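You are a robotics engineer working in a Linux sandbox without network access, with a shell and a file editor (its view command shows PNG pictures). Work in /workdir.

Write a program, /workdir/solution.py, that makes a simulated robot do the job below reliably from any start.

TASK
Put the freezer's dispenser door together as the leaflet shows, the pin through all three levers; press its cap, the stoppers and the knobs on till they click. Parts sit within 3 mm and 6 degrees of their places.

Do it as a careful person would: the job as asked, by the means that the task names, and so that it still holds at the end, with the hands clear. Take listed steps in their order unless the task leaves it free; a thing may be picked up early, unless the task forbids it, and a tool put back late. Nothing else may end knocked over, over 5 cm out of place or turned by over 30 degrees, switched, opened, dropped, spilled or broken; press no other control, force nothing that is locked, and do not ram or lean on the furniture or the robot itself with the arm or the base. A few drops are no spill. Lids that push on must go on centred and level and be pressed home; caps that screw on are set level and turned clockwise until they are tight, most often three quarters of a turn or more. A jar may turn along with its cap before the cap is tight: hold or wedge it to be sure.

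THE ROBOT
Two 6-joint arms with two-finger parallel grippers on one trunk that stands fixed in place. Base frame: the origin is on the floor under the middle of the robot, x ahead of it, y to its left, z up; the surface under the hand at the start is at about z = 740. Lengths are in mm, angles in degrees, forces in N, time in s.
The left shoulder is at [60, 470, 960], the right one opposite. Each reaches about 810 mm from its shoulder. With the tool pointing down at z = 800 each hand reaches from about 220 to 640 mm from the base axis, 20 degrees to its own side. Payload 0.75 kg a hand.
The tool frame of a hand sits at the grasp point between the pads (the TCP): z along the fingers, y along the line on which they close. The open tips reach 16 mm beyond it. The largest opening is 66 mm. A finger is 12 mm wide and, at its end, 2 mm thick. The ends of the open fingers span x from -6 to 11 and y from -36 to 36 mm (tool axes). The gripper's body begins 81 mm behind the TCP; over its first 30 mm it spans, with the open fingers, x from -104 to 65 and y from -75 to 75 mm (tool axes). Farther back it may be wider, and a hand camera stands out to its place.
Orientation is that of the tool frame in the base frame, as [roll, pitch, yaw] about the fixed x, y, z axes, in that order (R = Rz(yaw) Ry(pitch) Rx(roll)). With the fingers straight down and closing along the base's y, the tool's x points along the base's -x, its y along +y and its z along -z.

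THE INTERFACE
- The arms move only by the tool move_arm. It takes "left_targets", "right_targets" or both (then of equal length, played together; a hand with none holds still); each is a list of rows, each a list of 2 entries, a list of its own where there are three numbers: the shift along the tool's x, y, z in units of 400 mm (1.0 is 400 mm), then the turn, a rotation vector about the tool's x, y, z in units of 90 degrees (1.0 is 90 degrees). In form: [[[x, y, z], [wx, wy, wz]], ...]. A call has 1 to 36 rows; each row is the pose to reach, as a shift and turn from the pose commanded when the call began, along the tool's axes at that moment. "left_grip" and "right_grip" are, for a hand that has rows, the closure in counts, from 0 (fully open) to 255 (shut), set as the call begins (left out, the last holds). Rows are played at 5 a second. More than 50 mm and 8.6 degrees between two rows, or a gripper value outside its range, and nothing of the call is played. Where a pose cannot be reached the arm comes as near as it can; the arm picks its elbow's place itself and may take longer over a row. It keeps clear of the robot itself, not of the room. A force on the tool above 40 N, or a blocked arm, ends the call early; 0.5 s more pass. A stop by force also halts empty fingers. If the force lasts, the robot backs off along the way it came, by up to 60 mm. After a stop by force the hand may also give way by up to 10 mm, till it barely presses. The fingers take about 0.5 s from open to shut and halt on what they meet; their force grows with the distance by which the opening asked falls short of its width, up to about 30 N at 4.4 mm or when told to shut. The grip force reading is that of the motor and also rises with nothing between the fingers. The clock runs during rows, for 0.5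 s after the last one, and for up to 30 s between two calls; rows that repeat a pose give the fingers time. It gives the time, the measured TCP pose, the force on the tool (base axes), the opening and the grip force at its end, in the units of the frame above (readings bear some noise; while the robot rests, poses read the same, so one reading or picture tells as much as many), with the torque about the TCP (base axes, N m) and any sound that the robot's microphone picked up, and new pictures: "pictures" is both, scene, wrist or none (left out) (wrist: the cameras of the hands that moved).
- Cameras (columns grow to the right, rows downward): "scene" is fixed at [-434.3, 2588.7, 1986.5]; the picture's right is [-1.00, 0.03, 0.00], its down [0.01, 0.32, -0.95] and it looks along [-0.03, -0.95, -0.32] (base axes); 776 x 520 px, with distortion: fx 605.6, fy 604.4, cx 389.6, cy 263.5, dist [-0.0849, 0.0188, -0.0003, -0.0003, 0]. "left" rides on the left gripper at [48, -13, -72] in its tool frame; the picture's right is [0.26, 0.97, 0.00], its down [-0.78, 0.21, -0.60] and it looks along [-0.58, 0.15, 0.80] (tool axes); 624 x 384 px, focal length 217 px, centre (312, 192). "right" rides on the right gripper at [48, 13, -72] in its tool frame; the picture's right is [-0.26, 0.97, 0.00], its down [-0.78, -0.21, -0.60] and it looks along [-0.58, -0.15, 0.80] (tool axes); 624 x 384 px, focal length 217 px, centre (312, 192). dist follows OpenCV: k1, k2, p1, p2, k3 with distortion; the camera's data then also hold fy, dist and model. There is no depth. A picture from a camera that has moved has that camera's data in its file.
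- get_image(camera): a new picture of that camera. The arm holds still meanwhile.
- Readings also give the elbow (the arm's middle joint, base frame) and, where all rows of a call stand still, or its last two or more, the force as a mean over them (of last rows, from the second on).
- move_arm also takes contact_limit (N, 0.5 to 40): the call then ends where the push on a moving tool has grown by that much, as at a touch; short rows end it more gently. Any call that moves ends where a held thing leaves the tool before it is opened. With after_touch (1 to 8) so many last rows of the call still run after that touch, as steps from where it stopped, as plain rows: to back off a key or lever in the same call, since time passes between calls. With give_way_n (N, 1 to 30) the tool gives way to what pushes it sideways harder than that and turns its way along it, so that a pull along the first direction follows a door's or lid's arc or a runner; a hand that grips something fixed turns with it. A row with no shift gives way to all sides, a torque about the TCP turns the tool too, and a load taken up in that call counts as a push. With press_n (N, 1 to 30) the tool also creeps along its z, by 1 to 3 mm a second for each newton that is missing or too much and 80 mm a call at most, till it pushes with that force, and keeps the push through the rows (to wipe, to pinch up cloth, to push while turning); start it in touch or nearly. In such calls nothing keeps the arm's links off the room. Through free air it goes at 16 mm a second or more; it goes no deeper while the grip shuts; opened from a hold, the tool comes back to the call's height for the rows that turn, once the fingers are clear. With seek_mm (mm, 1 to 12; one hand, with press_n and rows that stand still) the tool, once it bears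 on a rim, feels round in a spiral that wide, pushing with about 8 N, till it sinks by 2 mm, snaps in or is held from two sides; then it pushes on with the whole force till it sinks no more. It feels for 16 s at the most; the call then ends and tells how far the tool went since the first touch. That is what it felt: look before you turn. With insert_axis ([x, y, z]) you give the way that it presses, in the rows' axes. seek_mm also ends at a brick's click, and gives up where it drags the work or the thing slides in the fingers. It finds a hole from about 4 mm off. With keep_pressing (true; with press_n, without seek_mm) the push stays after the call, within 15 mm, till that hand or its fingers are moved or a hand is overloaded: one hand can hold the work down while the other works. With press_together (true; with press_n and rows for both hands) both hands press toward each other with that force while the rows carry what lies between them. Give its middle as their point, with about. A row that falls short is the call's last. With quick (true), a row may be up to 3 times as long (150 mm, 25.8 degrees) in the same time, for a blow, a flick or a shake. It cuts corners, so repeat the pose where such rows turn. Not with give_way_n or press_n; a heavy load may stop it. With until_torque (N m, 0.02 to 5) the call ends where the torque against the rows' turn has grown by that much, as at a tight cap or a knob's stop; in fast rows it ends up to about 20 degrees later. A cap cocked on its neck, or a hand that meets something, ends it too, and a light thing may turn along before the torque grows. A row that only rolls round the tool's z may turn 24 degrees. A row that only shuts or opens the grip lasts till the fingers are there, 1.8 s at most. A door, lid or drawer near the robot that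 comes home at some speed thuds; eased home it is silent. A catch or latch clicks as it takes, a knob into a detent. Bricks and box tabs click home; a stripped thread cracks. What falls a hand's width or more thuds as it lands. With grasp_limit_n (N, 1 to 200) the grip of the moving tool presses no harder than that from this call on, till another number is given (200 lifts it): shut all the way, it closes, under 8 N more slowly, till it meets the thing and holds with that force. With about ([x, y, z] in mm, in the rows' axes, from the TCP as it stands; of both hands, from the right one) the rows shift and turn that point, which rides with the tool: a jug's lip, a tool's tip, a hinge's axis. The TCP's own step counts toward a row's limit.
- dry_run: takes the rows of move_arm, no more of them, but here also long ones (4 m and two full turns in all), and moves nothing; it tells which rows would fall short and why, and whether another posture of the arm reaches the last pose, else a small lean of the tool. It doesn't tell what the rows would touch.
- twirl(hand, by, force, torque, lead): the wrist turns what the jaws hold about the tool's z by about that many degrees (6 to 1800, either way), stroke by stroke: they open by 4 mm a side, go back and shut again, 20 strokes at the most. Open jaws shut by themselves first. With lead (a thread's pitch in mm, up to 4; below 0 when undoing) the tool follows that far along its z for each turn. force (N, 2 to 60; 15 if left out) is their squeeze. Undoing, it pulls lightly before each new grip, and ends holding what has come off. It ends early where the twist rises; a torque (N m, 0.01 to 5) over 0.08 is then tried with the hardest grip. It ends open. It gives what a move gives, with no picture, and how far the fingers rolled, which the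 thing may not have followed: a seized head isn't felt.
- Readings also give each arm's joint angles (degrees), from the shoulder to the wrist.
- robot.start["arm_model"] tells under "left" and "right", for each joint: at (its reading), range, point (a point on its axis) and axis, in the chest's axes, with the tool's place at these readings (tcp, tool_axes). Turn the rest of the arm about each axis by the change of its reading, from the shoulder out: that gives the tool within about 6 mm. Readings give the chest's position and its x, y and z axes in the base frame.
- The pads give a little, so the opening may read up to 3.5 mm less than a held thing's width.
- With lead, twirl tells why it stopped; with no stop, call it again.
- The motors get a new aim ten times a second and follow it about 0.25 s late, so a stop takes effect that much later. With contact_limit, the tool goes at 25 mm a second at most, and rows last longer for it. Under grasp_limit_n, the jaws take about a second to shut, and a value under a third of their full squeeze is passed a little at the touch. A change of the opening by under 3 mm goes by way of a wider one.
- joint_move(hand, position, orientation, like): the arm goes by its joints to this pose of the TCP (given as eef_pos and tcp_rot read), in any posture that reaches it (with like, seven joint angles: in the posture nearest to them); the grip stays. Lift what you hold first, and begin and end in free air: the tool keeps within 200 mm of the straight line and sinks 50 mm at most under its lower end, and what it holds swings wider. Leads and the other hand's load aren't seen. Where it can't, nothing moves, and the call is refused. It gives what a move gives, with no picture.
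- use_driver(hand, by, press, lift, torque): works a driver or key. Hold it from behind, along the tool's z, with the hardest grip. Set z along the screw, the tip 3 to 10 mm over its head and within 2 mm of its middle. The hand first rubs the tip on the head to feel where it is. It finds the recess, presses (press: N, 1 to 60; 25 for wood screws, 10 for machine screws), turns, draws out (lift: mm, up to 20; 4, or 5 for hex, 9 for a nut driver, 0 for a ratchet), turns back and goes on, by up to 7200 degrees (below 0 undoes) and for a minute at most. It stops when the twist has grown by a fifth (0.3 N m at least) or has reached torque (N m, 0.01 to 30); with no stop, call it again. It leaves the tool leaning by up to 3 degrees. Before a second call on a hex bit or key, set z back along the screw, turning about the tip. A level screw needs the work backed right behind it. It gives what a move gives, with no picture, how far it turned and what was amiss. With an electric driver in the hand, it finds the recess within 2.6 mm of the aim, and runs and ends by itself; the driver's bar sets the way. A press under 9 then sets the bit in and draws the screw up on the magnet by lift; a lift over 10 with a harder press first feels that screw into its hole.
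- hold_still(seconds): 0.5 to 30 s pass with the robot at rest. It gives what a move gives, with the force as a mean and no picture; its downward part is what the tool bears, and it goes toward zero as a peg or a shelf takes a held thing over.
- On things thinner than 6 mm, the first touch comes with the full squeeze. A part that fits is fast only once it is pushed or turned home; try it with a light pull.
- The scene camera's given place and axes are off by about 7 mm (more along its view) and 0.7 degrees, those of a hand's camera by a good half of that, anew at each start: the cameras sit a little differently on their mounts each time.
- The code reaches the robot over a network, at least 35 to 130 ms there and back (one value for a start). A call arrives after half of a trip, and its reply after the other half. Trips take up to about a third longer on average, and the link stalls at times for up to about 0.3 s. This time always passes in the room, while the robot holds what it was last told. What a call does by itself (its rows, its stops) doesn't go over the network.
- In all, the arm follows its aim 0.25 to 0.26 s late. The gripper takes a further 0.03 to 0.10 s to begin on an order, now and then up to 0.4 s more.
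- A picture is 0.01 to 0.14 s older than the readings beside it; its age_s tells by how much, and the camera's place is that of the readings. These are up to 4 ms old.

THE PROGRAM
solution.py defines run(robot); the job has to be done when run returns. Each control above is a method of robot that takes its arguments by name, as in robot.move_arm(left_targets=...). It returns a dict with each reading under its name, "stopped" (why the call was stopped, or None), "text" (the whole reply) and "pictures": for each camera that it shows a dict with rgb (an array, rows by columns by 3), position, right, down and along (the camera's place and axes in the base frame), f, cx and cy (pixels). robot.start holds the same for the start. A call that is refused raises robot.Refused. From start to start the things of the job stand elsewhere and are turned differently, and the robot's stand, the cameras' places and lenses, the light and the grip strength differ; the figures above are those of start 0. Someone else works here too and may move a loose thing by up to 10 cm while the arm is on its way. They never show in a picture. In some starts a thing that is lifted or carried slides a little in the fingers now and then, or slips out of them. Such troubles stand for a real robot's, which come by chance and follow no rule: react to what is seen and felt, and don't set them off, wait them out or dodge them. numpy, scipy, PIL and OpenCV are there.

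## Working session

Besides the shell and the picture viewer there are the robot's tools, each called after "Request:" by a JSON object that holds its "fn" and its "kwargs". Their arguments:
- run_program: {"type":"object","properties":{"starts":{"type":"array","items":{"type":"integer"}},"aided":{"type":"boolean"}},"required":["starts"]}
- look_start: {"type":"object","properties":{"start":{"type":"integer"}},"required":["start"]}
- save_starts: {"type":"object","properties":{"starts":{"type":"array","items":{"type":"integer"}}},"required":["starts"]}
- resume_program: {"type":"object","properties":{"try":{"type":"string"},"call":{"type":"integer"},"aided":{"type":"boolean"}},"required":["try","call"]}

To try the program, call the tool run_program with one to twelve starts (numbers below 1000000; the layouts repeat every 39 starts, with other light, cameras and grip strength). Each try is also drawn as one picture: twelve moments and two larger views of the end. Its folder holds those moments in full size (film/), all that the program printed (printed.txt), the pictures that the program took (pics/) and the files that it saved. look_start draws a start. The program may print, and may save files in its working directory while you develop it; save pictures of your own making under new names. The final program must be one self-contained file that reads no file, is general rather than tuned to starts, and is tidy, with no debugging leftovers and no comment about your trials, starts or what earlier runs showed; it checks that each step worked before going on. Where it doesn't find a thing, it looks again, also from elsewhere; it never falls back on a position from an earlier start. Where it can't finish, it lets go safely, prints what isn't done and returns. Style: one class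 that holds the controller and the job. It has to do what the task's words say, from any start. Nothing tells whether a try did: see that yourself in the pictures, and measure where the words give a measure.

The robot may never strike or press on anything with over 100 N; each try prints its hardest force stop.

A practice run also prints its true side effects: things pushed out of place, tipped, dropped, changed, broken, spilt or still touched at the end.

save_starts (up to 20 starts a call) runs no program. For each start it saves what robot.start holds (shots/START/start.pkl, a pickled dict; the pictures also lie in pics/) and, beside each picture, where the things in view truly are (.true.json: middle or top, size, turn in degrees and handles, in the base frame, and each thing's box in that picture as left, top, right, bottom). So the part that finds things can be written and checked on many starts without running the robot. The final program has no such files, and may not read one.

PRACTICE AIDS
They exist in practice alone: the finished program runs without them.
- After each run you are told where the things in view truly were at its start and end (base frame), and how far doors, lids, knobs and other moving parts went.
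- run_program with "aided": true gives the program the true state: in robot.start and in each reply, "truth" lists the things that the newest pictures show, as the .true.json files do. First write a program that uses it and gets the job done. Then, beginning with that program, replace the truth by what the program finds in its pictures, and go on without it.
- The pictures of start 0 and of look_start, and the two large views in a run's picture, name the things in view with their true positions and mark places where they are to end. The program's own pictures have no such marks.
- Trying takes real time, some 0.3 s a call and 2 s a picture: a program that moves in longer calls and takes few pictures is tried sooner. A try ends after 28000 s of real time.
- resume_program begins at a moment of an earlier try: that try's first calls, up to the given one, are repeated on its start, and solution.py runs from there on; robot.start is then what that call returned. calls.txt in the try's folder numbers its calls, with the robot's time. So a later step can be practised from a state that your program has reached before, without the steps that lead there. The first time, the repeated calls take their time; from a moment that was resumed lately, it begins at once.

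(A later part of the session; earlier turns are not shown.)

```bash
cd /workdir && cat src/e_move.py
```

```text
# ---------------------------------------------------------------- the controller and the job

STIFFNESS = np.array([86, 280, 225, 40, 76, 15.0])      # N m per radian
LAG = np.array([(0, 0, 0.33, 0), (-0.1, 1.15, 0.26, 0.47), (0.5, 0, 0.42, 0), (0, 0, 0, 0), (0.1, 0, 0, 0), (0, 0, 0, 0)])
LAG_DOUBT = np.array([(0.1, 0, 0.1, 0), (0.5, 0.5, 0.15, 0.15), (0.4, 0, 0.15, 0)] + [(0.15, 0, 0, 0)] * 3)
LONGEST_LEAD = 52                                       # of the aim before the tool; with more the arm counts as blocked
DEAD_BAND = np.array([0.04, 0.04, 0.06, 0, 0, 0])
DOUBT = np.r_[np.tile([0.35, 0.4, 0.4, 2, 1.5, 4, 0.7, 0.7, 0.7, 0.3, 0.3, 0.3], 2), 12, 12, 0.3, 0.05, 0.05, 4]
SURVEY = ((230, 5, 0), (250, 35, 0), (360, 55, 0), (380, 20, 0), (540, 18, 10), (470, 42, 0), (600, 42, 15))
SECOND_SURVEY = ((290, -12, 15), (300, 62, 15), (440, 62, 15), (430, 30, 0), (450, 0, 15), (560, -2, 25), (640, 28, 25),
                 (620, 55, 25))
AWAY, HOVER = 45, 16                                    # how far the hand draws back; the gap before a seat
DETOUR = 9                                              # the cost of setting a part down on its way
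EASY, TIGHT = 12, 16                                    # costs up to which a grasp counts as easy, and as safe
FOUND = 0.42                                            # the share of a thing's edges that has to show
SLACK = np.diag(np.square([0.3, 0.3, 0.3, 0.08, 0.08, 0.08]))


class DoorAssembly:
    def __init__(self, robot):
        self.robot, self.mishaps = robot, (RuntimeError, robot.Refused)
        self.things, self.foreseen, self.sightings, self.views = [], [], [], []
        self.steps = leaflet_steps()
        self.door, self.door_guess, self.clicks, self.moves_left = None, None, 0, 12
        self.errors, self.covariance = np.zeros(len(DOUBT)), np.diag(DOUBT**2)
        self.left, self.right = self.arms = [self.new_arm(hand) for hand in HANDS]
        self.take_reading(robot.start)

    # ------------------------------------------------------------ moving

    def new_arm(self, hand):
        """An arm's state; mount is the camera's pose on the hand and hold that of the held part."""
        start, first = self.robot.start, 12 * HANDS.index(hand)
        mount = inv(read_pose(start, hand)) @ camera_pose(start["pictures"][hand])
        return Record(hand=hand, mount=mount, aim=read_pose(start, hand), slack=np.eye(4),
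                      lag=LAG.copy(), lag_spread=LAG_DOUBT[:, :, None]**2 * np.eye(4), offsets=slice(first, first + 6),
                      tweak=slice(first + 6, first + 12), held=None, hold=None, gripped=None,
                      firm=False, stays=False, shunned=[], clouds={})

    def take_reading(self, reply):
        self.reply = reply
        for arm in self.arms:
            arm.q = inverse(arm.hand, read_pose(reply, arm.hand))
            arm.opening = reply[arm.hand + "_grip_width"]

    def tool(self, arm, q=None):
        """Where the tool truly is when the joints read q."""
        q = arm.q if q is None else q
        return arm.slack @ forward(arm.hand, q + self.errors[arm.offsets]) @ step(self.errors[arm.tweak])

    def posture(self, arm, T):
        """What the joints read when the tool truly is at T."""
        return inverse(arm.hand, inv(arm.slack) @ T @ inv(step(self.errors[arm.tweak]))) - self.errors[arm.offsets]

    def wake(self, arm):
        """Commands the pose that keeps the arm where it is, so that the pose which later rows start from is known."""
        aim = self.aim_for(arm, arm.q, np.zeros(6))
        turn = Rotation.from_matrix(aim[:3, :3]).as_euler("xyz", degrees=True)
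        self.take_reading(self.robot.joint_move(hand=arm.hand, position=aim[:3, 3].tolist(), orientation=turn.tolist(),
                                                like=self.reply[arm.hand + "_joint angles"]))
        arm.aim = aim

    def aim_for(self, arm, q, ways, lead=0):
        """The pose to command for the joints to come to rest at q, when they arrive turning these ways."""
        aim = q + lead - (arm.lag * lag_terms(q, ways)).sum(1)
        aim[1] = min(aim[1], LOWEST_AIM)
        return forward(arm.hand, aim)

    def play(self, arm, aims, **options):
        """Sends the tool through these poses, in rows and calls that the robot takes; False if it was stopped."""
        poses = [arm.aim]
        for T in aims:
            last, change = poses[-1], offset(inv(poses[-1]) @ T)
            count = int(max(norm(change[:3]) / 45, norm(change[3:]) / 8)) + 1
            poses += [last @ step(change * (k + 1) / count) for k in range(count)]
        for first in range(1, len(poses), 36):
            batch = poses[first:first + 36]
            rows = [(offset(inv(arm.aim) @ T).reshape(2, 3) / [[400], [90]]).tolist() for T in batch]
            self.take_reading(self.robot.move_arm(**{arm.hand + "_targets": rows}, **options))
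            self.clicks += any(line.startswith("heard") and ("snap" in line or "click" in line)
                               for line in self.reply["text"].split("\n"))
            short = self.reply["stopped"] or "out of reach" in self.reply["text"]
            arm.aim = read_pose(self.reply, arm.hand) if short else batch[-1]
            if short:
                self.wake(arm)
            self.check_grips()
            if short:
                return False
        return True

    def check_grips(self):
        for arm in self.arms:
            if arm.held and arm.opening < 0.4 * arm.held.kind.width:
                self.things.remove(arm.held)
                arm.held = None
                raise RuntimeError("the part slipped out of the fingers")

    def drive(self, arm, postures, force=np.zeros(3), learn=False):
        """Runs the joints through these postures. The aims make up for their sag and friction and, with a force
        (N, base axes), lead them by as much as it takes for the tool to push with it."""
        reached, ways, stops = arm.q, np.zeros(6), []
        for q in postures:
            moves = np.abs(q - reached) > DEAD_BAND
            reached, ways = np.where(moves, q, reached), np.where(moves, np.sign(q - reached), ways)
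            stops = (stops or [(arm.q, ways)]) + [(reached, ways)]
        slopes = jacobian(arm.hand, arm.q)[:3]
        bend = slopes.T @ force / 1000 / STIFFNESS
        bend = np.degrees(bend) * LONGEST_LEAD / max(LONGEST_LEAD, norm(slopes @ bend))
        aims = [self.aim_for(arm, q, ways, bend) for q, ways in stops]
        arm.lag_spread[:, 0, 0] += LAG_DOUBT[:, 0]**2 * min(0.4, 0.004 + np.abs(reached - arm.q).max() / 100)
        done = self.play(arm, aims + aims[-1:])
        if done and learn:
            self.learn_lag(arm, lag_terms(reached, ways), arm.q - reached, ways != 0)
        return done

    def learn_lag(self, arm, terms, misses, moved):
        """A Kalman filter's update of each moved joint's sag and friction."""
        for k in np.flatnonzero(moved):
            shared = arm.lag_spread[k] @ terms[k]
            gain = shared / (shared @ terms[k] + (0.14 if k == 1 else 0.24)**2)
            arm.lag[k] += gain * misses[k].clip(-0.8, 0.8)
            arm.lag_spread[k] -= np.outer(gain, shared)

    def line(self, arm, T, pace):
        """The postures on the straight way to T, pace mm apart."""
        start = self.tool(arm)
        change = offset(inv(start) @ T)
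        count = int(max(norm(change[:3]) / pace, norm(change[3:]) / 5)) + 1
        return [self.posture(arm, start @ step(change * (k + 1) / count)) for k in range(count)]

    def move(self, arm, T, within=np.inf, point=PAD, way=np.zeros(3)):
        """Moves straight to T, and corrects until the point (in the tool's frame) is within so many mm; along the way,
        if one is given, it may be three times as far off. Gives how far off it is."""
        lag, miss = arm.lag.copy(), np.zeros(3)
        for attempt in range(8):
            if not self.drive(arm, self.line(arm, T, 10), learn=True):
                raise RuntimeError("the arm was held up")
            before, miss = miss, apply(self.tool(arm), point) - apply(T, point)
            if norm(miss - way * (miss @ way) * 2 / 3) < within + 0.08 * attempt:
                return norm(miss)
            if norm(miss) > 6 and norm(miss - before) < 3:
                break
        if norm(miss) > 4:                              # something is in the way, so the misses told nothing of the lag
            arm.lag = lag
            self.drive(arm, [arm.q])
        return norm(miss)

    def set_opening(self, arm, opening):
        if abs(opening - arm.opening) > 1:
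            self.play(arm, [arm.aim], **{arm.hand + "_grip": int(np.clip(255 - opening * 255 / WIDE, 0, 255))})

    def obstacles(self, arm, skip=None):
        """What the arm has to keep clear of. The other hand makes room, unless it has to stay."""
        other = self.other(arm)
        hands = [new_thing(WHOLE_HAND, self.tool(other))] if other.stays else []
        things = [thing for thing in self.things if thing is not skip and thing is not arm.held]
        return things + self.foreseen + hands + [TRUNK]

    def hand_points(self, arm, opening, spacing=13):
        key = round(opening), spacing
        if key not in arm.clouds:
            arm.clouds[key] = hand_cloud(arm.mount, *key)
        return arm.clouds[key]

    def gap(self, arm, T, opening, skip=None):
        """How much room the hand has at T, up to 25 mm; the fingertips count as 4 mm farther off."""
        for spacing in (13, 4):
            points = self.hand_points(arm, opening, spacing)
            points, allowance = apply(T, points), (points[:, 2] / 10 + 3).clip(0, 4)
            least = room(points, allowance, self.obstacles(arm, skip), 0)
            if not 0 < least < 8:
                break
        return min(least, room(points, allowance, []))

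    def way_gap(self, arm, q):
        """The room of the whole arm, with what it holds, in this posture."""
        T, frames = self.tool(arm, q), joint_frames(arm.hand, q)
        others = self.obstacles(arm)
        gaps = [self.gap(arm, T, arm.opening), room(spaced(frames[2][:3, 3], frames[3][:3, 3], 30), -40, others)]
        if arm.held:
            gaps.append(room(apply(T @ arm.hold, arm.held.kind.cloud), 0, others))
        return min(gaps)

    def exits(self, arm, q):
        """Ways from this posture up into the open, each a cost and a list of postures."""
        backed = self.posture(arm, self.tool(arm, q) @ pose(-Z * AWAY))
        ways = [(angle, [q, raised(q, angle)]) for angle in (0, 5, 10, 16, 24, 34)]
        if joint_margin(backed) > 0 and np.abs(backed - q).max() < 40:
            ways += [(angle + 7, [q, backed, raised(backed, angle)]) for angle in (0, 8, 16, 28)]
        return ways

    def travel(self, arm, T):
        """Takes the tool to T through free air, rising over what is in the way; False if there is no way. The room
        that the arm needs grows from either end of the way."""
        arm.slack = np.eye(4)
        start, goal = arm.q, self.posture(arm, T)
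        ends = [(forward(arm.hand, q)[:3, 3], self.way_gap(arm, q)) for q in (start, goal)]

        def postures(corners, pace):
            return [q for a, b in zip(corners, corners[1:]) for q in joint_line(arm.hand, a, b, pace)]

        def clear(corners, share):
            for q in postures(corners, 14):
                place = forward(arm.hand, q)[:3, 3]
                needed = min(share * min(22, 0.8 * gap + norm(place - end) / 12) for end, gap in ends)
                if self.way_gap(arm, q) < min(needed, *(gap - 1 if gap < 4 else np.inf for _, gap in ends)):
                    return False
            return True

        for share in (1, 0.7, 0.4):
            outs, ins = ([way for way in self.exits(arm, q) if clear(way[1], share)] for q in (start, goal))
            for (_, out), (_, back) in sorted(itertools.product(outs, ins), key=lambda pair: pair[0][0] + pair[1][0]):
                if clear([out[-1], back[-1]], share):
                    if not self.drive(arm, postures(out + back[::-1], 35) or [goal]):
                        raise RuntimeError("the arm was stopped on its way")
                    return True
        return False

    def park(self, arm):
        """Takes the hand up and out to its own side."""
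        rest = leaning(shoulder(arm.hand) + (270, -30 * SIDE[arm.hand], 60), 0, 10)
        if norm(self.tool(arm)[:3, 3] - rest[:3, 3]) > 40 and not arm.stays:
            self.travel(arm, rest)

    def other(self, arm):
        return self.left if arm is self.right else self.right

    # ------------------------------------------------------------ looking and calibrating

    def look(self, arm):
        return self.view_of(arm, self.robot.get_image(camera=arm.hand)["pictures"][arm.hand], arm.q, arm.opening)

    def view_of(self, arm, picture, q, opening):
        view = new_view(picture, self.tool(arm, q) @ arm.mount, finger_hulls(arm.mount, opening))
        view.arm, view.picture, view.q, view.opening = arm, picture, q, opening
        return view

    def fit_mount(self, arm):
        """Measures the camera's place on the hand by the open fingers, seen before several backgrounds."""
        views = [new_view(view.picture, arm.mount) for view in self.views if view.arm is arm][:4]
        fit = locate(views, finger_shape(arm.opening), np.eye(4), [3.5] * 3 + [0.4] * 3, tries=16)
        arm.mount, arm.clouds = inv(fit.pose) @ arm.mount, {}
        self.views = [self.view_of(view.arm, view.picture, view.q, view.opening) for view in self.views]
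        self.note('mount', fit.score, arm.mount[:3, 3])

    def blockers(self, but):
        """What may hide a thing from the camera."""
        for arm in self.arms:
            if arm.held:
                arm.held.pose = self.tool(arm) @ arm.hold
        return [thing for thing in self.things if thing is not but]

    def door_error(self, arm, q, seen):
        """By how much the arm's model misplaces a door that its camera saw so, and how that grows with the errors."""
        frames = joint_frames(arm.hand, q + self.errors[arm.offsets])
        frames = inv(self.door.pose) @ np.array(frames[:6] + [frames[6] @ step(self.errors[arm.tweak])] * 3)
        axes = frames[range(9), :3, (2, 1, 1, 2, 1, 2, 0, 1, 2)]
        twists = np.hstack([np.radians(np.cross(frames[:, :3, 3], axes)), axes]).T
        slopes = np.zeros((6, len(DOUBT)))
        slopes[:, arm.offsets], slopes[:, -6:] = twists[:, :6], -np.eye(6)
        slopes[:, arm.tweak] = np.hstack([np.vstack([axes[6:].T, np.zeros((3, 3))]), twists[:, 6:]])
        return offset(frames[-1] @ arm.mount @ seen), slopes

    def calibrate(self):
        """Fits the arms' joint offsets and the door's pose to all sightings of the door."""
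        for _ in range(3):
            information, pull = np.diag(DOUBT**-2), -self.errors / DOUBT**2
            for sighting in self.sightings:
                error, slopes = self.door_error(sighting.arm, sighting.q, sighting.seen)
                weight = sighting.weight / (1 + sighting.misfit / 12)
                information, pull = information + slopes.T @ weight @ slopes, pull - slopes.T @ weight @ error
            self.covariance = np.linalg.inv(information)
            self.errors += self.covariance @ pull
            self.door.pose = self.door_guess @ step(self.errors[-6:])
            for sighting in self.sightings:
                sighting.error = self.door_error(sighting.arm, sighting.q, sighting.seen)[0]
                sighting.misfit = sighting.error @ sighting.weight @ sighting.error
        for thing in self.things:
            if thing.seat is not None:
                thing.pose = self.door.pose @ thing.seat

    def sight_door(self, view):
        """Finds the door in the view and corrects the arm by it; False if it doesn't show well enough."""
        arm = view.arm
        arm.slack = np.eye(4)
        view.camera = self.tool(arm, view.q) @ arm.mount
        slopes = self.door_error(arm, view.q, inv(view.camera) @ self.door.pose)[1]
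        spread = slopes @ self.covariance @ slopes.T + 9 * SLACK
        fit = locate([view], DOOR, self.door.pose, spread, self.blockers(self.door), 8 if spread.trace() > 12 else 2)
        if fit.score < 0.36 or fit.seen < 100 or fit.surprise > 40:
            return False
        noise = 4 * np.linalg.inv(fit.information + 1e-3 * np.eye(6))
        sighting = Record(arm=arm, q=view.q, seen=inv(view.camera) @ fit.pose, misfit=0,
                          weight=np.linalg.inv(noise + SLACK))
        self.sightings.append(sighting)
        self.calibrate()
        arm.slack = self.door.pose @ step(-SLACK @ sighting.weight @ sighting.error) @ inv(self.door.pose)
        view.camera = self.tool(arm, view.q) @ arm.mount
        return True

    def face(self, arm, target, distance, turn=0, tilt=25):
        """Points the camera at the target from this distance, about so turned from the shoulder's direction and so
        tilted; False if there is no room."""
        ahead = bearing(target - shoulder(arm.hand)) + turn
        spot = apply(arm.mount, unit((0, -0.42, 1)) * distance)
        choices = sorted(itertools.product(range(-90, 91, 15), range(0, 81, 8)),
                         key=lambda choice: choice[0]**2 + 4 * (choice[1] - tilt)**2)
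        for heading, lean in choices:
            T = leaning(target, ahead + heading, lean) @ pose(-spot)
            if joint_margin(self.posture(arm, T)) > 5 and self.gap(arm, T, arm.opening) > 22 and self.travel(arm, T):
                return True
        return False
```

```bash
cd /workdir && cat src/h_skill.py
```

```text
    # ------------------------------------------------------------ handling parts

    def measure(self, views, thing, guess, *spreads):
        """The thing's pose as the views show it, or None if it isn't there. Each further spread is tried as long as
        the fit leaves a doubt."""
        best = 0.3, None
        for k, spread in enumerate(spreads):
            fit = locate(views, thing.shape, guess, spread, self.blockers(thing), 4 + 8 * k)
            self.fitted(views, thing, guess, fit)
            if fit.seen > 12 and fit.surprise < 30 and fit.score - 0.003 * fit.surprise - 0.03 * k > best[0]:
                best = fit.score - 0.003 * fit.surprise, fit.pose
            if best[0] > 0.46:
                break
        return best[1]

    def measure_hold(self, arm, views, doubt=1):
        """Measures how the part lies in the fingers, where it may also have slid down or twisted; gives how far
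        its nose is from where it was thought to be."""
        tool, kind = self.tool(arm), arm.held.kind
        guess, grip = tool @ arm.hold, inv(arm.hold) @ pose(PAD)
        down = np.r_[grip[:3, :3] @ (tool[2, :3] * (1, 0, 1)), 0, 0, 0]
        near = (spread_about(grip, np.array([0.8, 0.3, 0.8, 0.6, 1.2, 0.8]) * doubt) + np.outer(down, down) * 4.5**2
                + spread_about(pose(grip[:3, 3]), (0, 0, 0, 0, 0, 5 if kind is LEVER else 0)))
        wide = 2 * near + np.outer(down, down) * 20**2 + spread_about(grip, (2, 0, 2, 0, 7, 0))
        found = self.measure(views, arm.held, guess, near, wide)
        if found is None:
            arm.firm = False
            return np.inf
        arm.hold = inv(tool) @ found
        arm.firm = norm(apply(arm.hold, arm.gripped) - PAD) < 12
        return norm(apply(found, kind.nose) - apply(guess, kind.nose))

    def measure_loose(self, view, part):
        """Measures where a part is on the table; False if it doesn't show near where it was thought to be."""
        middle = apply(part.pose, part.middle)
        spreads = [spread_about(inv(part.pose) @ pose(middle), (doubt, doubt, 1.2, 0.4, 0.4, 0.75 * doubt)) for doubt in (4, 10)]
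        found = self.measure([view], part, part.pose, *spreads)
        if found is None:
            return False
        if len(part.kind.turns) > 1:
            found = pose(apply(found, part.middle)) @ swing(part.pose[:3, 2], found[:3, 2]) @ pose(-middle) @ part.pose
        part.pose = found
        part.pose = righted([view], part, self.blockers(part))
        return True

    def measure_seated(self, views, part):
        """Measures where a part sits on the door; False if it doesn't show there."""
        found = self.measure(views, part, part.pose, np.r_[0.7 + 2.5 * np.abs(part.kind.way), 1.2, 1.2, 1.2])
        if found is not None:
            part.pose, part.seat = found, inv(self.door.pose) @ found
        return found is not None

    def seat_of(self, task):
        """Where a step's part belongs, on the door and on the part that it sits on."""
        seat = self.door.pose @ task.seat
        if task.base and task.base.part:
            seat[:3, 3] = (task.base.part.pose @ inv(task.base.seat) @ task.seat)[:3, 3]
        return seat

    def aim_of(self, task):
        """Where the hand lets go of a step's part."""
        return self.seat_of(task) @ pose(Z * task.kind.short)

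    def hover(self, plan):
        """Brings the open hand before the part and takes a fresh look at it; False if the plan doesn't fit then."""
        arm, part, planned = plan.arm, plan.part, plan.part.pose @ plan.grasp
        needed = np.clip(self.gap(arm, planned, plan.opening, part) - 1.5, 1, 6)
        self.park(self.other(arm))
        self.set_opening(arm, plan.opening)
        arm.shunned.append(planned)
        if not self.travel(arm, pose(plan.away) @ planned):
            return False
        arm.shunned.pop()
        if not self.measure_loose(self.look(arm), part):
            raise RuntimeError("the part isn't where it was")
        T = part.pose @ plan.grasp
        return (norm(offset(inv(planned) @ T)[3:]) < 25 and joint_margin(self.posture(arm, T)) > 0.6
                and self.gap(arm, T, plan.opening, part) > needed)

    def pick(self, planner):
        """Picks up a part as the planner says; gives the arm that holds it, or None if there is no plan that fits."""
        for plan in itertools.islice(iter(planner, None), 5):
            if self.hover(plan):
                return self.grip(plan)
        return None

    def grip(self, plan):
        """Grips the part before the hand, lifts it and looks how it lies in the fingers."""
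        arm, part, away, T = plan.arm, plan.part, plan.away, plan.part.pose @ plan.grasp
        arm.shunned.append(T)
        self.move(arm, pose(away * 0.55) @ T, 1.5, way=unit(away))
        if self.move(arm, T, 1.2) < 4:
            self.set_opening(arm, 0)
        self.note('GRIP', arm.opening, offset(inv(T) @ self.tool(arm)), self.reply[arm.hand + '_ft_force'], arm.q)
        if not -5 < arm.opening + 1.5 - part.kind.width < 5:
            self.set_opening(arm, plan.opening)
            self.move(arm, pose(away) @ T)
            raise RuntimeError("the fingers missed the part")
        arm.shunned.pop()
        arm.held, arm.hold = part, inv(self.tool(arm)) @ part.pose
        arm.gripped, arm.firm = apply(plan.grasp, PAD), False
        self.lift(arm, T, away)
        self.measure_hold(arm, [self.look(arm)], 2 + abs(T[2, 1]) * 20)
        return arm

    def lift(self, arm, T, away):
        """Lifts the part straight up from T if there is room for that, else by the shift given."""
        needed = min(10, self.gap(arm, T, arm.opening) - 1)
        for first, rest in ((Z * 10, Z * AWAY), (Z * 10, away), (away / 5, away)):
            poses = [pose(first + rest * share) @ T for share in np.linspace(0, 1, 5)]
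            if all(self.strain(arm, end) < np.inf and self.gap(arm, end, arm.opening) > needed for end in poses):
                break
        self.drive(arm, [self.posture(arm, end) for end in poses])

    def push(self, arm, goal, way, most, stride, rise=4):
        """Goes along the way to the goal, pushing harder, up to most N, where it is held up; a click ends it too.
        Gives how far it is from the goal then."""
        force, clicks, missing = 0, self.clicks, (goal - self.tool(arm))[:3, 3] @ way
        while missing > 0.4 and force <= most and self.clicks == clicks:
            lead = min(missing, stride if force == 0 else 3)
            done = self.drive(arm, self.line(arm, pose(way * (lead - missing)) @ goal, 3), way * force)
            before, missing = missing, (goal - self.tool(arm))[:3, 3] @ way
            self.note('push', force, missing, self.reply[arm.hand + '_ft_force'], (self.tool(arm) - goal)[:3, 3])
            if not done:
                self.drive(arm, [arm.q], way * max(0, force - rise))
                break
            if before - missing < 0.4 * lead:
                force += rise
            elif before - missing > lead + 1:
                force = max(0, force - rise / 2)
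        return missing

    def let_go(self, arm):
        """Takes the load off, opens the fingers and draws the hand back."""
        part, opening = arm.held, arm.held.kind.width + 10
        self.drive(arm, [arm.q])
        T = self.tool(arm)
        part.pose = T @ arm.hold
        away = self.way_out(arm, T, opening, part)[1]
        arm.held, arm.stays = None, False
        self.set_opening(arm, opening)
        self.move(arm, pose(-T[:3, 2] * AWAY if away is None else away) @ T)

    def set_down(self, arm, place):
        """Puts the held part on the table, feeling for it from higher up if the part's hold isn't known."""
        part = arm.held
        arm.shunned.append(place @ inv(arm.hold))
        if not self.travel(arm, pose(Z * (25 if arm.firm else AWAY)) @ arm.shunned[-1]):
            raise RuntimeError("there is no way to set the part down")
        if self.measure_hold(arm, [self.look(arm)]) < np.inf:
            self.move(arm, pose(Z * 5) @ place @ inv(arm.hold), 2)
        self.push(arm, pose(-Z * 6) @ place @ inv(arm.hold), -Z, 0, 3)
        self.let_go(arm)
        arm.shunned.pop()
        part.pose = place

    def sweep(self, arm, part, stroke, start):
        """Sets the held lever down behind a part and pushes the part along with it, slowly and close over the table."""
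        def above(T, angle):
            return self.tool(arm, raised(self.posture(arm, T), angle))

        self.park(self.other(arm))
        if not self.travel(arm, above(start @ inv(arm.hold), 8)):
            raise RuntimeError("there is no way to the part")
        view = self.look(arm)
        self.sight_door(view)
        self.measure_hold(arm, [view])
        if not arm.firm:
            raise RuntimeError("the lever has shifted in the fingers")
        T, foot, way = start @ inv(arm.hold), apply(arm.hold, X * 20), unit(stroke)
        for angle, within in ((5.5, 2), (1.5, 3), (0, 1.5)):
            self.move(arm, above(T, angle), within, foot)
        for share in np.linspace(0, 1, int(norm(stroke) / 15) + 2)[1:]:
            self.drive(arm, self.line(arm, pose(stroke * share) @ T, 3), learn=True)
            self.note('SWEEP', apply(self.tool(arm), foot) - apply(pose(stroke * share) @ T, foot))
        part.pose = pose(stroke - way * 18) @ part.pose
        self.move(arm, pose(stroke - way * 25) @ T, 3, foot)
        self.move(arm, above(self.tool(arm), 8))

    def press(self, arms, part, depth):
        """Sets the shut fingertips of one of these arms before a part that is to be pushed on by so much."""
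        arm, T = self.plan_press(arms, part, depth)
        way = part.pose[:3, :3] @ part.kind.way
        self.park(self.other(arm))
        self.set_opening(arm, 0)
        if not self.travel(arm, pose(-way * HOVER) @ T):
            raise RuntimeError("there is no way to the part")
        self.move(arm, pose(-way * 5) @ T, 1.2, Z * 16, way)
        return arm, pose(way * depth) @ T, way

    def back_off(self, arm, way):
        arm.stays = False
        self.drive(arm, [arm.q])
        self.move(arm, pose(-way * HOVER) @ self.tool(arm))

    def press_home(self, task):
        """Pushes a part that is in its place the rest of its way, with the fingertips."""
        part, clicks = task.part, self.clicks
        depth = offset(inv(part.pose) @ self.seat_of(task))[:3] @ part.kind.way
        if part.kind is CAP:
            self.brace_pin(task.base.part)
        arm, goal, way = self.press([arm for arm in self.arms if arm.hand in part.kind.hands], part, depth)
        self.push(arm, pose(way * 4) @ goal, way, part.kind.force, 10, 5)
        task.clicked |= self.clicks > clicks
        part.pose = self.seat_of(task)
        part.seat = inv(self.door.pose) @ part.pose
        self.back_off(arm, way)
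        if part.kind is CAP:
            self.back_off(self.right, -way)
        return arm

    def brace_pin(self, pin):
        """Holds the pin's head against the door with the right hand's fingertips."""
        arm, goal, way = self.press([self.right], pin, 0)
        self.push(arm, pose(way * 6) @ goal, way, CAP.force, 5, 8)
        arm.stays = True

    def sight(self, arm, task, witness, doubt=1):
        """Looks at the door, the seat and the held part, also with the other hand as a witness; gives by how much
        the part had shifted in the fingers."""
        views = [self.look(arm) for arm in [arm] + [self.other(arm)] * witness]
        for view in views:
            self.sight_door(view)
        if task.base:
            self.measure_seated(views, task.base.part)
        return self.measure_hold(arm, views, doubt)

    def insert(self, arm, task, turn, wary):
        """Brings the held part before its seat, lines it up by sight and pushes it in. When wary, the other hand's
        camera looks on."""
        part, kind, other = arm.held, arm.held.kind, self.other(arm)
        way = self.seat_of(task)[:3, :3] @ kind.way

        def before(distance):
            return pose(-way * distance) @ self.aim_of(task) @ turn @ inv(arm.hold)

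        self.park(other)
        arm.shunned.append(before(0))
        if not self.travel(arm, before(kind.travel + HOVER)):
            raise RuntimeError("there is no way to the seat")
        arm.stays = True
        mouth = apply(before(kind.travel) @ arm.hold, kind.nose)
        witness = (wary or kind is PIN) and kind is not CAP and self.face(other, mouth, 200, 25 * SIDE[other.hand], 48)
        if kind is CAP:
            self.brace_pin(task.base.part)
        doubt = 2.5 if wary or kind is PIN else 1
        self.sight(arm, task, witness, doubt)
        for _ in range(4):
            if not arm.firm:
                raise RuntimeError("the part has shifted in the fingers")
            self.move(arm, before(kind.travel + 4), 0.9, apply(arm.hold, kind.nose), way)
            if self.sight(arm, task, witness, doubt) < 1.5:
                break
        else:
            raise RuntimeError("the part doesn't keep still in the fingers")
        nose = apply(arm.hold, kind.nose)
        miss = apply(self.tool(arm), nose) - apply(before(0), nose)
        if norm(np.cross(miss, way)) > 0.9:
            self.move(arm, before(kind.travel + 4), 0.7, nose, way)
        self.note('lined', apply(self.tool(arm), nose) - apply(before(kind.travel), nose))
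        clicks, rise = self.clicks, min(4, kind.force / 3)
        entered = self.push(arm, before(kind.travel - 7), way, min(kind.force, 8), 4, rise) < 2.5
        if entered:
            if witness:
                self.park(other)
            entered = self.push(arm, before(0.5), way, min(kind.force, 16), 10, rise) < 6
        if entered and kind is LEVER:
            entered = self.sight(arm, task, False) < np.inf and norm(
                apply(self.tool(arm) @ arm.hold, kind.nose) - apply(self.aim_of(task), kind.nose)) < 3.5
        if not entered:
            self.drive(arm, [arm.q])
            self.move(arm, pose(way * ((before(kind.travel + HOVER) - self.tool(arm))[:3, 3] @ way)) @ self.tool(arm))
            arm.stays = False
        elif not kind.short and self.clicks == clicks:
            self.push(arm, before(-4), way, kind.force, 3, 7)
        if kind is CAP:
            self.back_off(other, -way)
        if entered:
            task.clicked = self.clicks > clicks
            self.let_go(arm)
            arm.shunned.pop()
            task.part, part.pose = part, self.aim_of(task) if kind is PIN else self.seat_of(task)
            part.seat = inv(self.door.pose) @ part.pose
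        return entered

    def inspect(self, arm, task):
        """How far a step's part is from its seat, in its own axes; None if it doesn't show there from anywhere."""
        crown = (task.part.pose @ task.kind.crown)[:3, 3]
        for turn in (None, 0, 40, -40):
            if turn is None or self.face(arm, crown - Z * 15, 170, turn, 40):
                view = self.look(arm)
                self.sight_door(view)
                if task.base:
                    self.measure_seated([view], task.base.part)
                if self.measure_seated([view], task.part):
                    return offset(inv(self.seat_of(task)) @ task.part.pose)
        return None
```

```bash
cd /workdir && cat src/g_plan.py src/i_job.py src/j_main.py src/z_run.py
```

```text
    # ------------------------------------------------------------ planning

    def strain(self, arm, poses):
        """A cost for each of many tool poses. It grows near the joints' ends and near poses that haven't worked; it is
        infinite out of reach and in the table."""
        costs = np.full(poses.shape[:-2], np.inf)
        above = (poses[..., 2, :3] @ CORNERS.T).min(-1) + poses[..., 2, 3] > TABLE
        if above.any():
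            q = self.posture(arm, poses[above])
            margin = joint_margin(q)
            costs[above] = np.where(margin > 1, ((14 - margin).clip(0) / 6)**2 + (q[:, 3] / 120)**2 + (q[:, 5] / 170)**2, np.inf)
        for T in arm.shunned:
            costs += 6 * (norm(poses[..., :3, 3] - T[:3, 3]) < 15) * ((poses * T)[..., :3, :3].sum((-2, -1)) > 2.85)
        return costs

    def way_out(self, arm, T, opening, part):
        """The cost of having the open hand round a part at T, and the best shift that takes the hand away."""
        gap, best = self.gap(arm, T, opening, part), (np.inf, None)
        if gap > 1:
            for way in (-T[:3, 2], unit(Z - T[:3, 2]), Z)[:3 if abs(T[2, 1]) < 0.1 else 1]:
                if joint_margin(self.posture(arm, pose(way * AWAY) @ T)) > 0:
                    least = min(gap, *(self.gap(arm, pose(way * AWAY * k / 3) @ T, opening, part) for k in (1, 2, 3)))
                    best = min(best, (tightness(least), way * AWAY), key=lambda choice: choice[0])
                    if least == gap:
                        break
        return best

    def pick_cost(self, arm, T, part):
        """A loose part's place is less sure than a seat's, so narrow gaps cost more here."""
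        cost = self.way_out(arm, T, part.kind.width + 12, part)[0]
        return max(cost, 3 * cost - 10)

    def seat_cost(self, arm, T, part, seat):
        """The cost of bringing a part to its seat with the tool ending at T."""
        cost = self.way_out(arm, T, part.kind.width + 10, part)[0] if arm.hand in part.kind.hands else np.inf
        for share in (1, 0.5) if cost < np.inf else ():
            before = pose(-seat[:3, :3] @ part.kind.way * (part.kind.travel + HOVER) * share) @ T
            cost = max(cost, tightness(self.gap(arm, before, part.kind.width, part)), self.strain(arm, before))
        return cost

    def cheapest(self, arm, poses, cost_of, budget=np.inf):
        """The cost and the index of the best of these tool poses, if it is within the budget."""
        strains, best = self.strain(arm, poses), (np.inf, None)
        for k in np.argsort(strains):
            if strains[k] >= min(budget, best[0] - 0.3):
                break
            cost = strains[k] + cost_of(poses[k])
            if cost < min(budget, best[0]):
                best = cost, k
        return best

    def plan_seat(self, arm, hold, part, seat):
        """The cost of seating a part that is so held, and how it is to be turned there."""
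        turns = part.kind.turns
        cost, k = self.cheapest(arm, seat @ turns @ inv(hold), lambda T: self.seat_cost(arm, T, part, seat))
        return cost, turns[k or 0]

    def grasp_costs(self, kind, planner):
        """For each arm and grasp, what the planner's use of a part so held costs, at once or with a new grip."""
        straight = np.array([[planner(arm, inv(grasp))[0] for grasp in kind.grasps] for arm in self.arms])
        return kind.costs + np.minimum(straight, (kind.costs + straight).min() + DETOUR)

    def plan_grasp(self, part, place, costs, budget=np.inf):
        """The best arm and grasp for a part at this place, if there is one within the budget."""
        kind, best = part.kind, None
        picks = place @ kind.turns @ kind.grasps[:, None]
        bounds = costs + [self.strain(arm, picks).min(1) for arm in self.arms]
        for side, k in ranked(bounds):
            if bounds[side, k] >= budget:
                break
            arm = self.arms[side]
            cost, turn = self.cheapest(arm, picks[k], lambda T: self.pick_cost(arm, T, part), budget - costs[side, k])
            if turn is not None:
                grasp, opening = kind.turns[turn] @ kind.grasps[k], kind.width + 12
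                best = Record(part=part, arm=arm, cost=costs[side, k] + cost, grasp=grasp, opening=opening,
                              away=self.way_out(arm, place @ grasp, opening, part)[1])
                budget = best.cost - 0.3
        return best

    def plan_fetch(self, parts, costs=None, budget=np.inf):
        """The best arm and grasp for any of these parts."""
        best = None
        for part in parts:
            own = part.kind.costs if costs is None else costs
            best = self.plan_grasp(part, part.pose, own, best.cost if best else budget) or best
        return best

    @contextmanager
    def foreseeing(self, things):
        """Plans as if these things were there too."""
        self.foreseen = things
        try:
            yield
        finally:
            self.foreseen = []

    def newcomers(self, part):
        """The parts that will come onto the door before this one is needed at the latest."""
        last = max(k for k, task in enumerate(self.steps) if task.kind is part.kind and task.colour == part.colour)
        return [new_thing(task.kind.shape, self.door.pose @ task.seat) for task in self.steps[:last] if not task.part]

    def cramped(self, part):
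        """Whether a loose part is hard to get at, or will be harder to get at when it is needed."""
        now = self.plan_fetch([part], budget=EASY)
        with self.foreseeing(self.newcomers(part)):
            return not (now and self.plan_fetch([part], budget=now.cost + 1.5))

    def plan_set_down(self, arm, costs, uprightness=(1, 0, -1)):
        """Where on the table the held part is best put, standing if possible, to be gripped anew."""
        part, kind = arm.held, arm.held.kind
        others = self.obstacles(arm)
        spots = np.array([pose(spot) for spot in self.spots])
        crowds = np.array([25 - room(spot[None] + Z * 90, -60, others) for spot in self.spots]) / 10
        best = np.inf, None
        for rests in filter(None, ([T for T in kind.rests if round(T[2, 2]) == up] for up in uprightness)):
            poses = all_round(rests, len(kind.turns), 24)
            places, crowd = (spots[:, None] @ poses).reshape(-1, 4, 4), crowds.repeat(len(poses))
            bounds = crowd + self.strain(arm, places[:, None] @ (kind.turns @ inv(arm.hold))).min(1)
            places, crowd, bounds = (array[bounds < np.inf] for array in (places, crowd, bounds))
            bounds += self.onward_costs(kind, places, costs)
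            for k in np.argsort(bounds):
                if bounds[k] >= best[0] - 1.5:
                    break
                if room(apply(places[k], kind.cloud), 0, others, 0) < 20:
                    continue
                cost, turn = self.cheapest(arm, places[k] @ kind.turns @ inv(arm.hold), lambda T: self.pick_cost(arm, T, part))
                plan = turn is not None and self.plan_grasp(part, places[k], costs, best[0] - cost - crowd[k])
                if plan:
                    best = crowd[k] + cost + plan.cost, places[k] @ kind.turns[turn]
            if best[1] is not None:
                return best[1]
        raise RuntimeError("there is no room to set the part down")

    def onward_costs(self, kind, places, costs):
        """For each place, about what it costs at least to take a part on from there."""
        onward = np.full(len(places), costs.max())
        for side, k in ranked(costs):
            if costs[side, k] >= onward.min(initial=np.inf) + 4 or not len(places):
                break
            strains = self.strain(self.arms[side], places[:, None] @ (kind.turns @ kind.grasps[k]))
            onward = np.minimum(onward, costs[side, k] + strains.min(1))
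        return onward

    def strokes(self, part):
        """Strokes of a lever that push a part over the free table to where a hand gets at it easily, the shortest
        first; each is a shift and the poses from which the lever can make it."""
        others = [thing for thing in self.things if thing is not part]

        def clear(points, shift, needed):
            return all(room(points + shift * share, 0, others, 0) > needed for share in np.linspace(0, 1, 12))

        points, found = apply(part.pose, part.kind.cloud), set()
        for length, heading in itertools.product(range(30, 200, 15), range(0, 360, 15)):
            *ends, stroke = apply(spin(Z * heading), np.outer(length + np.array([0, 4, 9, 22]), X))
            if heading not in found and clear(points, ends[-1], min(8, room(points, 0, others, 0) - 1)) and all(
                    self.plan_grasp(part, pose(end) @ part.pose, part.kind.costs, EASY - 1) for end in ends):
                found.add(heading)
                starts = [T for T in sweeping(part, stroke) if clear(apply(T, LEVER.cloud), stroke, 5)]
                if starts:
                    yield stroke, np.array(starts)

    def plan_sweep(self, arm, hold, stroke, starts):
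        """The cost of making a stroke with a lever that is so held, and the best of the poses to start from."""
        def cost_of(T):
            end = pose(stroke) @ T
            cost = self.strain(arm, end) + 100 * (1 - (T @ hold)[2, 2])
            return cost + (cost < np.inf and max(tightness(self.gap(arm, at, 8) - 3) for at in (T, pose(stroke / 2) @ T, end)))
        cost, k = self.cheapest(arm, starts @ inv(hold), cost_of)
        return cost, starts[k or 0]

    def plan_press(self, arms, part, depth):
        """The best arm and tool pose for pushing a part on by so much with the shut fingertips."""
        way, plans = part.pose[:3, :3] @ part.kind.way, []
        poses = part.pose @ part.kind.crown @ PRESSES
        for arm in arms:
            def cost_of(T):
                ends = pose(-way * HOVER) @ T, pose(way * depth) @ T
                return (between(T[:3, 2], way) / 30)**2 + max(
                    self.strain(arm, end) + tightness(self.gap(arm, end, 0, part)) for end in ends)
            cost, k = self.cheapest(arm, poses, cost_of)
            if k is not None:
                plans.append((cost, arm, poses[k]))
        if not plans:
            raise RuntimeError("there is no room to press the part")
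        return min(plans, key=lambda plan: plan[0])[1:]

    # ------------------------------------------------------------ the job

    def holder(self):
        return next((arm for arm in self.arms if arm.held), None)

    def nearer_arm(self, task):
        return self.right if (task.seat @ task.kind.crown)[1, 3] < -1 else self.left

    def loose(self, task):
        return [part for part in self.things if part.kind is task.kind and part.colour == task.colour and part.seat is None]

    def fetch(self, parts, planner):
        """Gets one of the parts into a hand in a way that the planner can use, if need be by way of a place on the
        table; gives the arm and the planner's plan."""
        if self.holder() and not any(part is self.holder().held for part in parts):
            self.put_away(self.holder())
        costs = self.grasp_costs(parts[0].kind, planner)
        if costs.min() == np.inf:
            raise RuntimeError("there is no room for a hand")
        for patience in (3, 6, 12, 24, 48):
            arm = self.holder() or self.pick(lambda: self.plan_fetch(parts, costs))
            if arm is None:
                raise RuntimeError("no hand can get at the part")
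            cost, plan = planner(arm, arm.hold)
            if arm.firm and cost < costs.min() + DETOUR + patience:
                return arm, plan
            self.set_down(arm, self.plan_set_down(arm, costs))
        raise RuntimeError("the part can't be gripped in a way that fits")

    def put_away(self, arm):
        """Sets the held part down where it is easy to get at."""
        with self.foreseeing(self.newcomers(arm.held)):
            place = self.plan_set_down(arm, arm.held.kind.costs)
        self.set_down(arm, place)

    def sweep_out(self, part):
        """Borrows a lever to push a part that no hand can get at into the open; False if that can't be done."""
        levers = [thing for thing in self.things if thing.kind is LEVER and thing.seat is None and thing is not part]
        best, stroke = 3 * EASY, None
        for way in self.strokes(part) if levers else ():
            cost = self.grasp_costs(LEVER, lambda arm, hold: self.plan_sweep(arm, hold, *way)).min()
            self.note('STROKE', way[0], len(way[1]), cost)
            if cost < best:
                best, (stroke, starts) = cost, way
            if best < TIGHT:
                break
        if stroke is not None:
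            arm, start = self.fetch(levers, lambda arm, hold: self.plan_sweep(arm, hold, stroke, starts))
            try:
                self.sweep(arm, part, stroke, start)
            finally:
                if arm.held:
                    self.put_away(arm)
            plan = self.plan_fetch([part])
            if plan:
                self.hover(plan)
        return stroke is not None

    def make_room(self):
        """Moves the parts that are in tight places, or that the door's next parts would shut in, into the open."""
        while self.moves_left and not self.holder():
            parts = [part for part in self.things if part.kind and part.seat is None and self.cramped(part)]
            self.moves_left -= bool(parts)
            arm = self.pick(lambda: self.plan_fetch(parts, budget=TIGHT))
            if arm:
                self.put_away(arm)
            elif not any(self.sweep_out(part) for part in parts):
                return

    def put_in(self, task):
        """Puts a part into its place; gives the arm that did it."""
        for attempt in range(3):
            parts, seat = self.loose(task), self.aim_of(task)
            if not parts:
                raise RuntimeError("the part isn't to be seen")
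            arm, turn = self.fetch(parts, lambda arm, hold: self.plan_seat(arm, hold, parts[0], seat))
            if self.insert(arm, task, turn, attempt > 0):
                return arm
        self.put_away(arm)
        raise RuntimeError("the part doesn't go in")

    def do_step(self, task):
        """Puts the step's part in, looks whether it is home and presses it till it is."""
        arm = self.put_in(task) if task.part is None else self.nearer_arm(task)
        if task.kind is PIN:
            arm = self.press_home(task)
        for pressed in range(4):
            error = self.inspect(arm, task)
            self.note('RESULT', task.name, error, task.clicked)
            if error is None:
                self.things.remove(task.part)
                task.part = None
                raise RuntimeError("the part isn't in its place")
            home = error[:3] @ task.kind.way > -1.8
            clicked = task.clicked == task.kind.clicks
            task.done = (home and clicked) or (pressed > 0 and task.clicked) or (pressed > 2 and home)
            if task.done:
                return
            arm = self.press_home(task)
        raise RuntimeError("the part doesn't go home")

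    def recover(self):
        """After a mishap: draws the hands back, and looks over the table anew unless a part is still held."""
        for arm in self.arms:
            arm.stays = False
            self.wake(arm)
            if self.way_gap(arm, arm.q) < 15 and not arm.held:
                self.drive(arm, self.line(arm, self.tool(arm) @ pose(-Z * 30), 10))
        if not self.holder():
            self.views = []
            self.look_over_table()

    def assemble(self, task):
        for attempt in range(6):
            try:
                if attempt:
                    self.recover()
                if attempt < 4:
                    self.make_room()
                self.do_step(task)
                break
            except self.mishaps as mishap:
                print(f"{task.name}: {mishap}")
        return task.done

    def prepare(self):
        """Finds the door, calibrates the arms on it and finds the parts."""
        for arm in self.arms:
            self.wake(arm)
        self.survey(SURVEY)
        for arm in self.arms:
            self.fit_mount(arm)
        if not self.find_door():
            self.survey(SECOND_SURVEY[:4])
            if not self.find_door():
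                raise RuntimeError("the door isn't to be seen")
        self.find_furniture()
        for arm in self.arms[::-1]:
            if not self.study_door(arm):
                raise RuntimeError("the door doesn't show well enough")
        self.look_over_table()

    def review(self):
        """Looks at every part once more, and presses home what the later steps have loosened."""
        for task in self.steps[::-1]:
            error = self.inspect(self.nearer_arm(task), task)
            self.note('REVIEW', task.name, error)
            if error is not None and error[:3] @ task.kind.way < -2.2:
                task.done = False
                self.assemble(task)

    def clear_hands(self):
        """Puts down what is still held and takes both hands away."""
        for arm in self.arms:
            arm.stays = False
        for arm in self.arms:
            try:
                if arm.held:
                    self.put_away(arm)
                self.park(arm)
            except self.mishaps as mishap:
                print(f"{arm.hand} hand: {mishap}")

    def work(self):
        try:
            self.prepare()
            if all(self.assemble(task) for task in self.steps):
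                self.review()
        except self.mishaps as mishap:
            print(mishap)
        self.clear_hands()
        undone = [task.name for task in self.steps if not task.done]
        print("Not done: " + ", ".join(undone) if undone else "The door is put together.")


def run(robot):
    DoorAssembly(robot).work()
```

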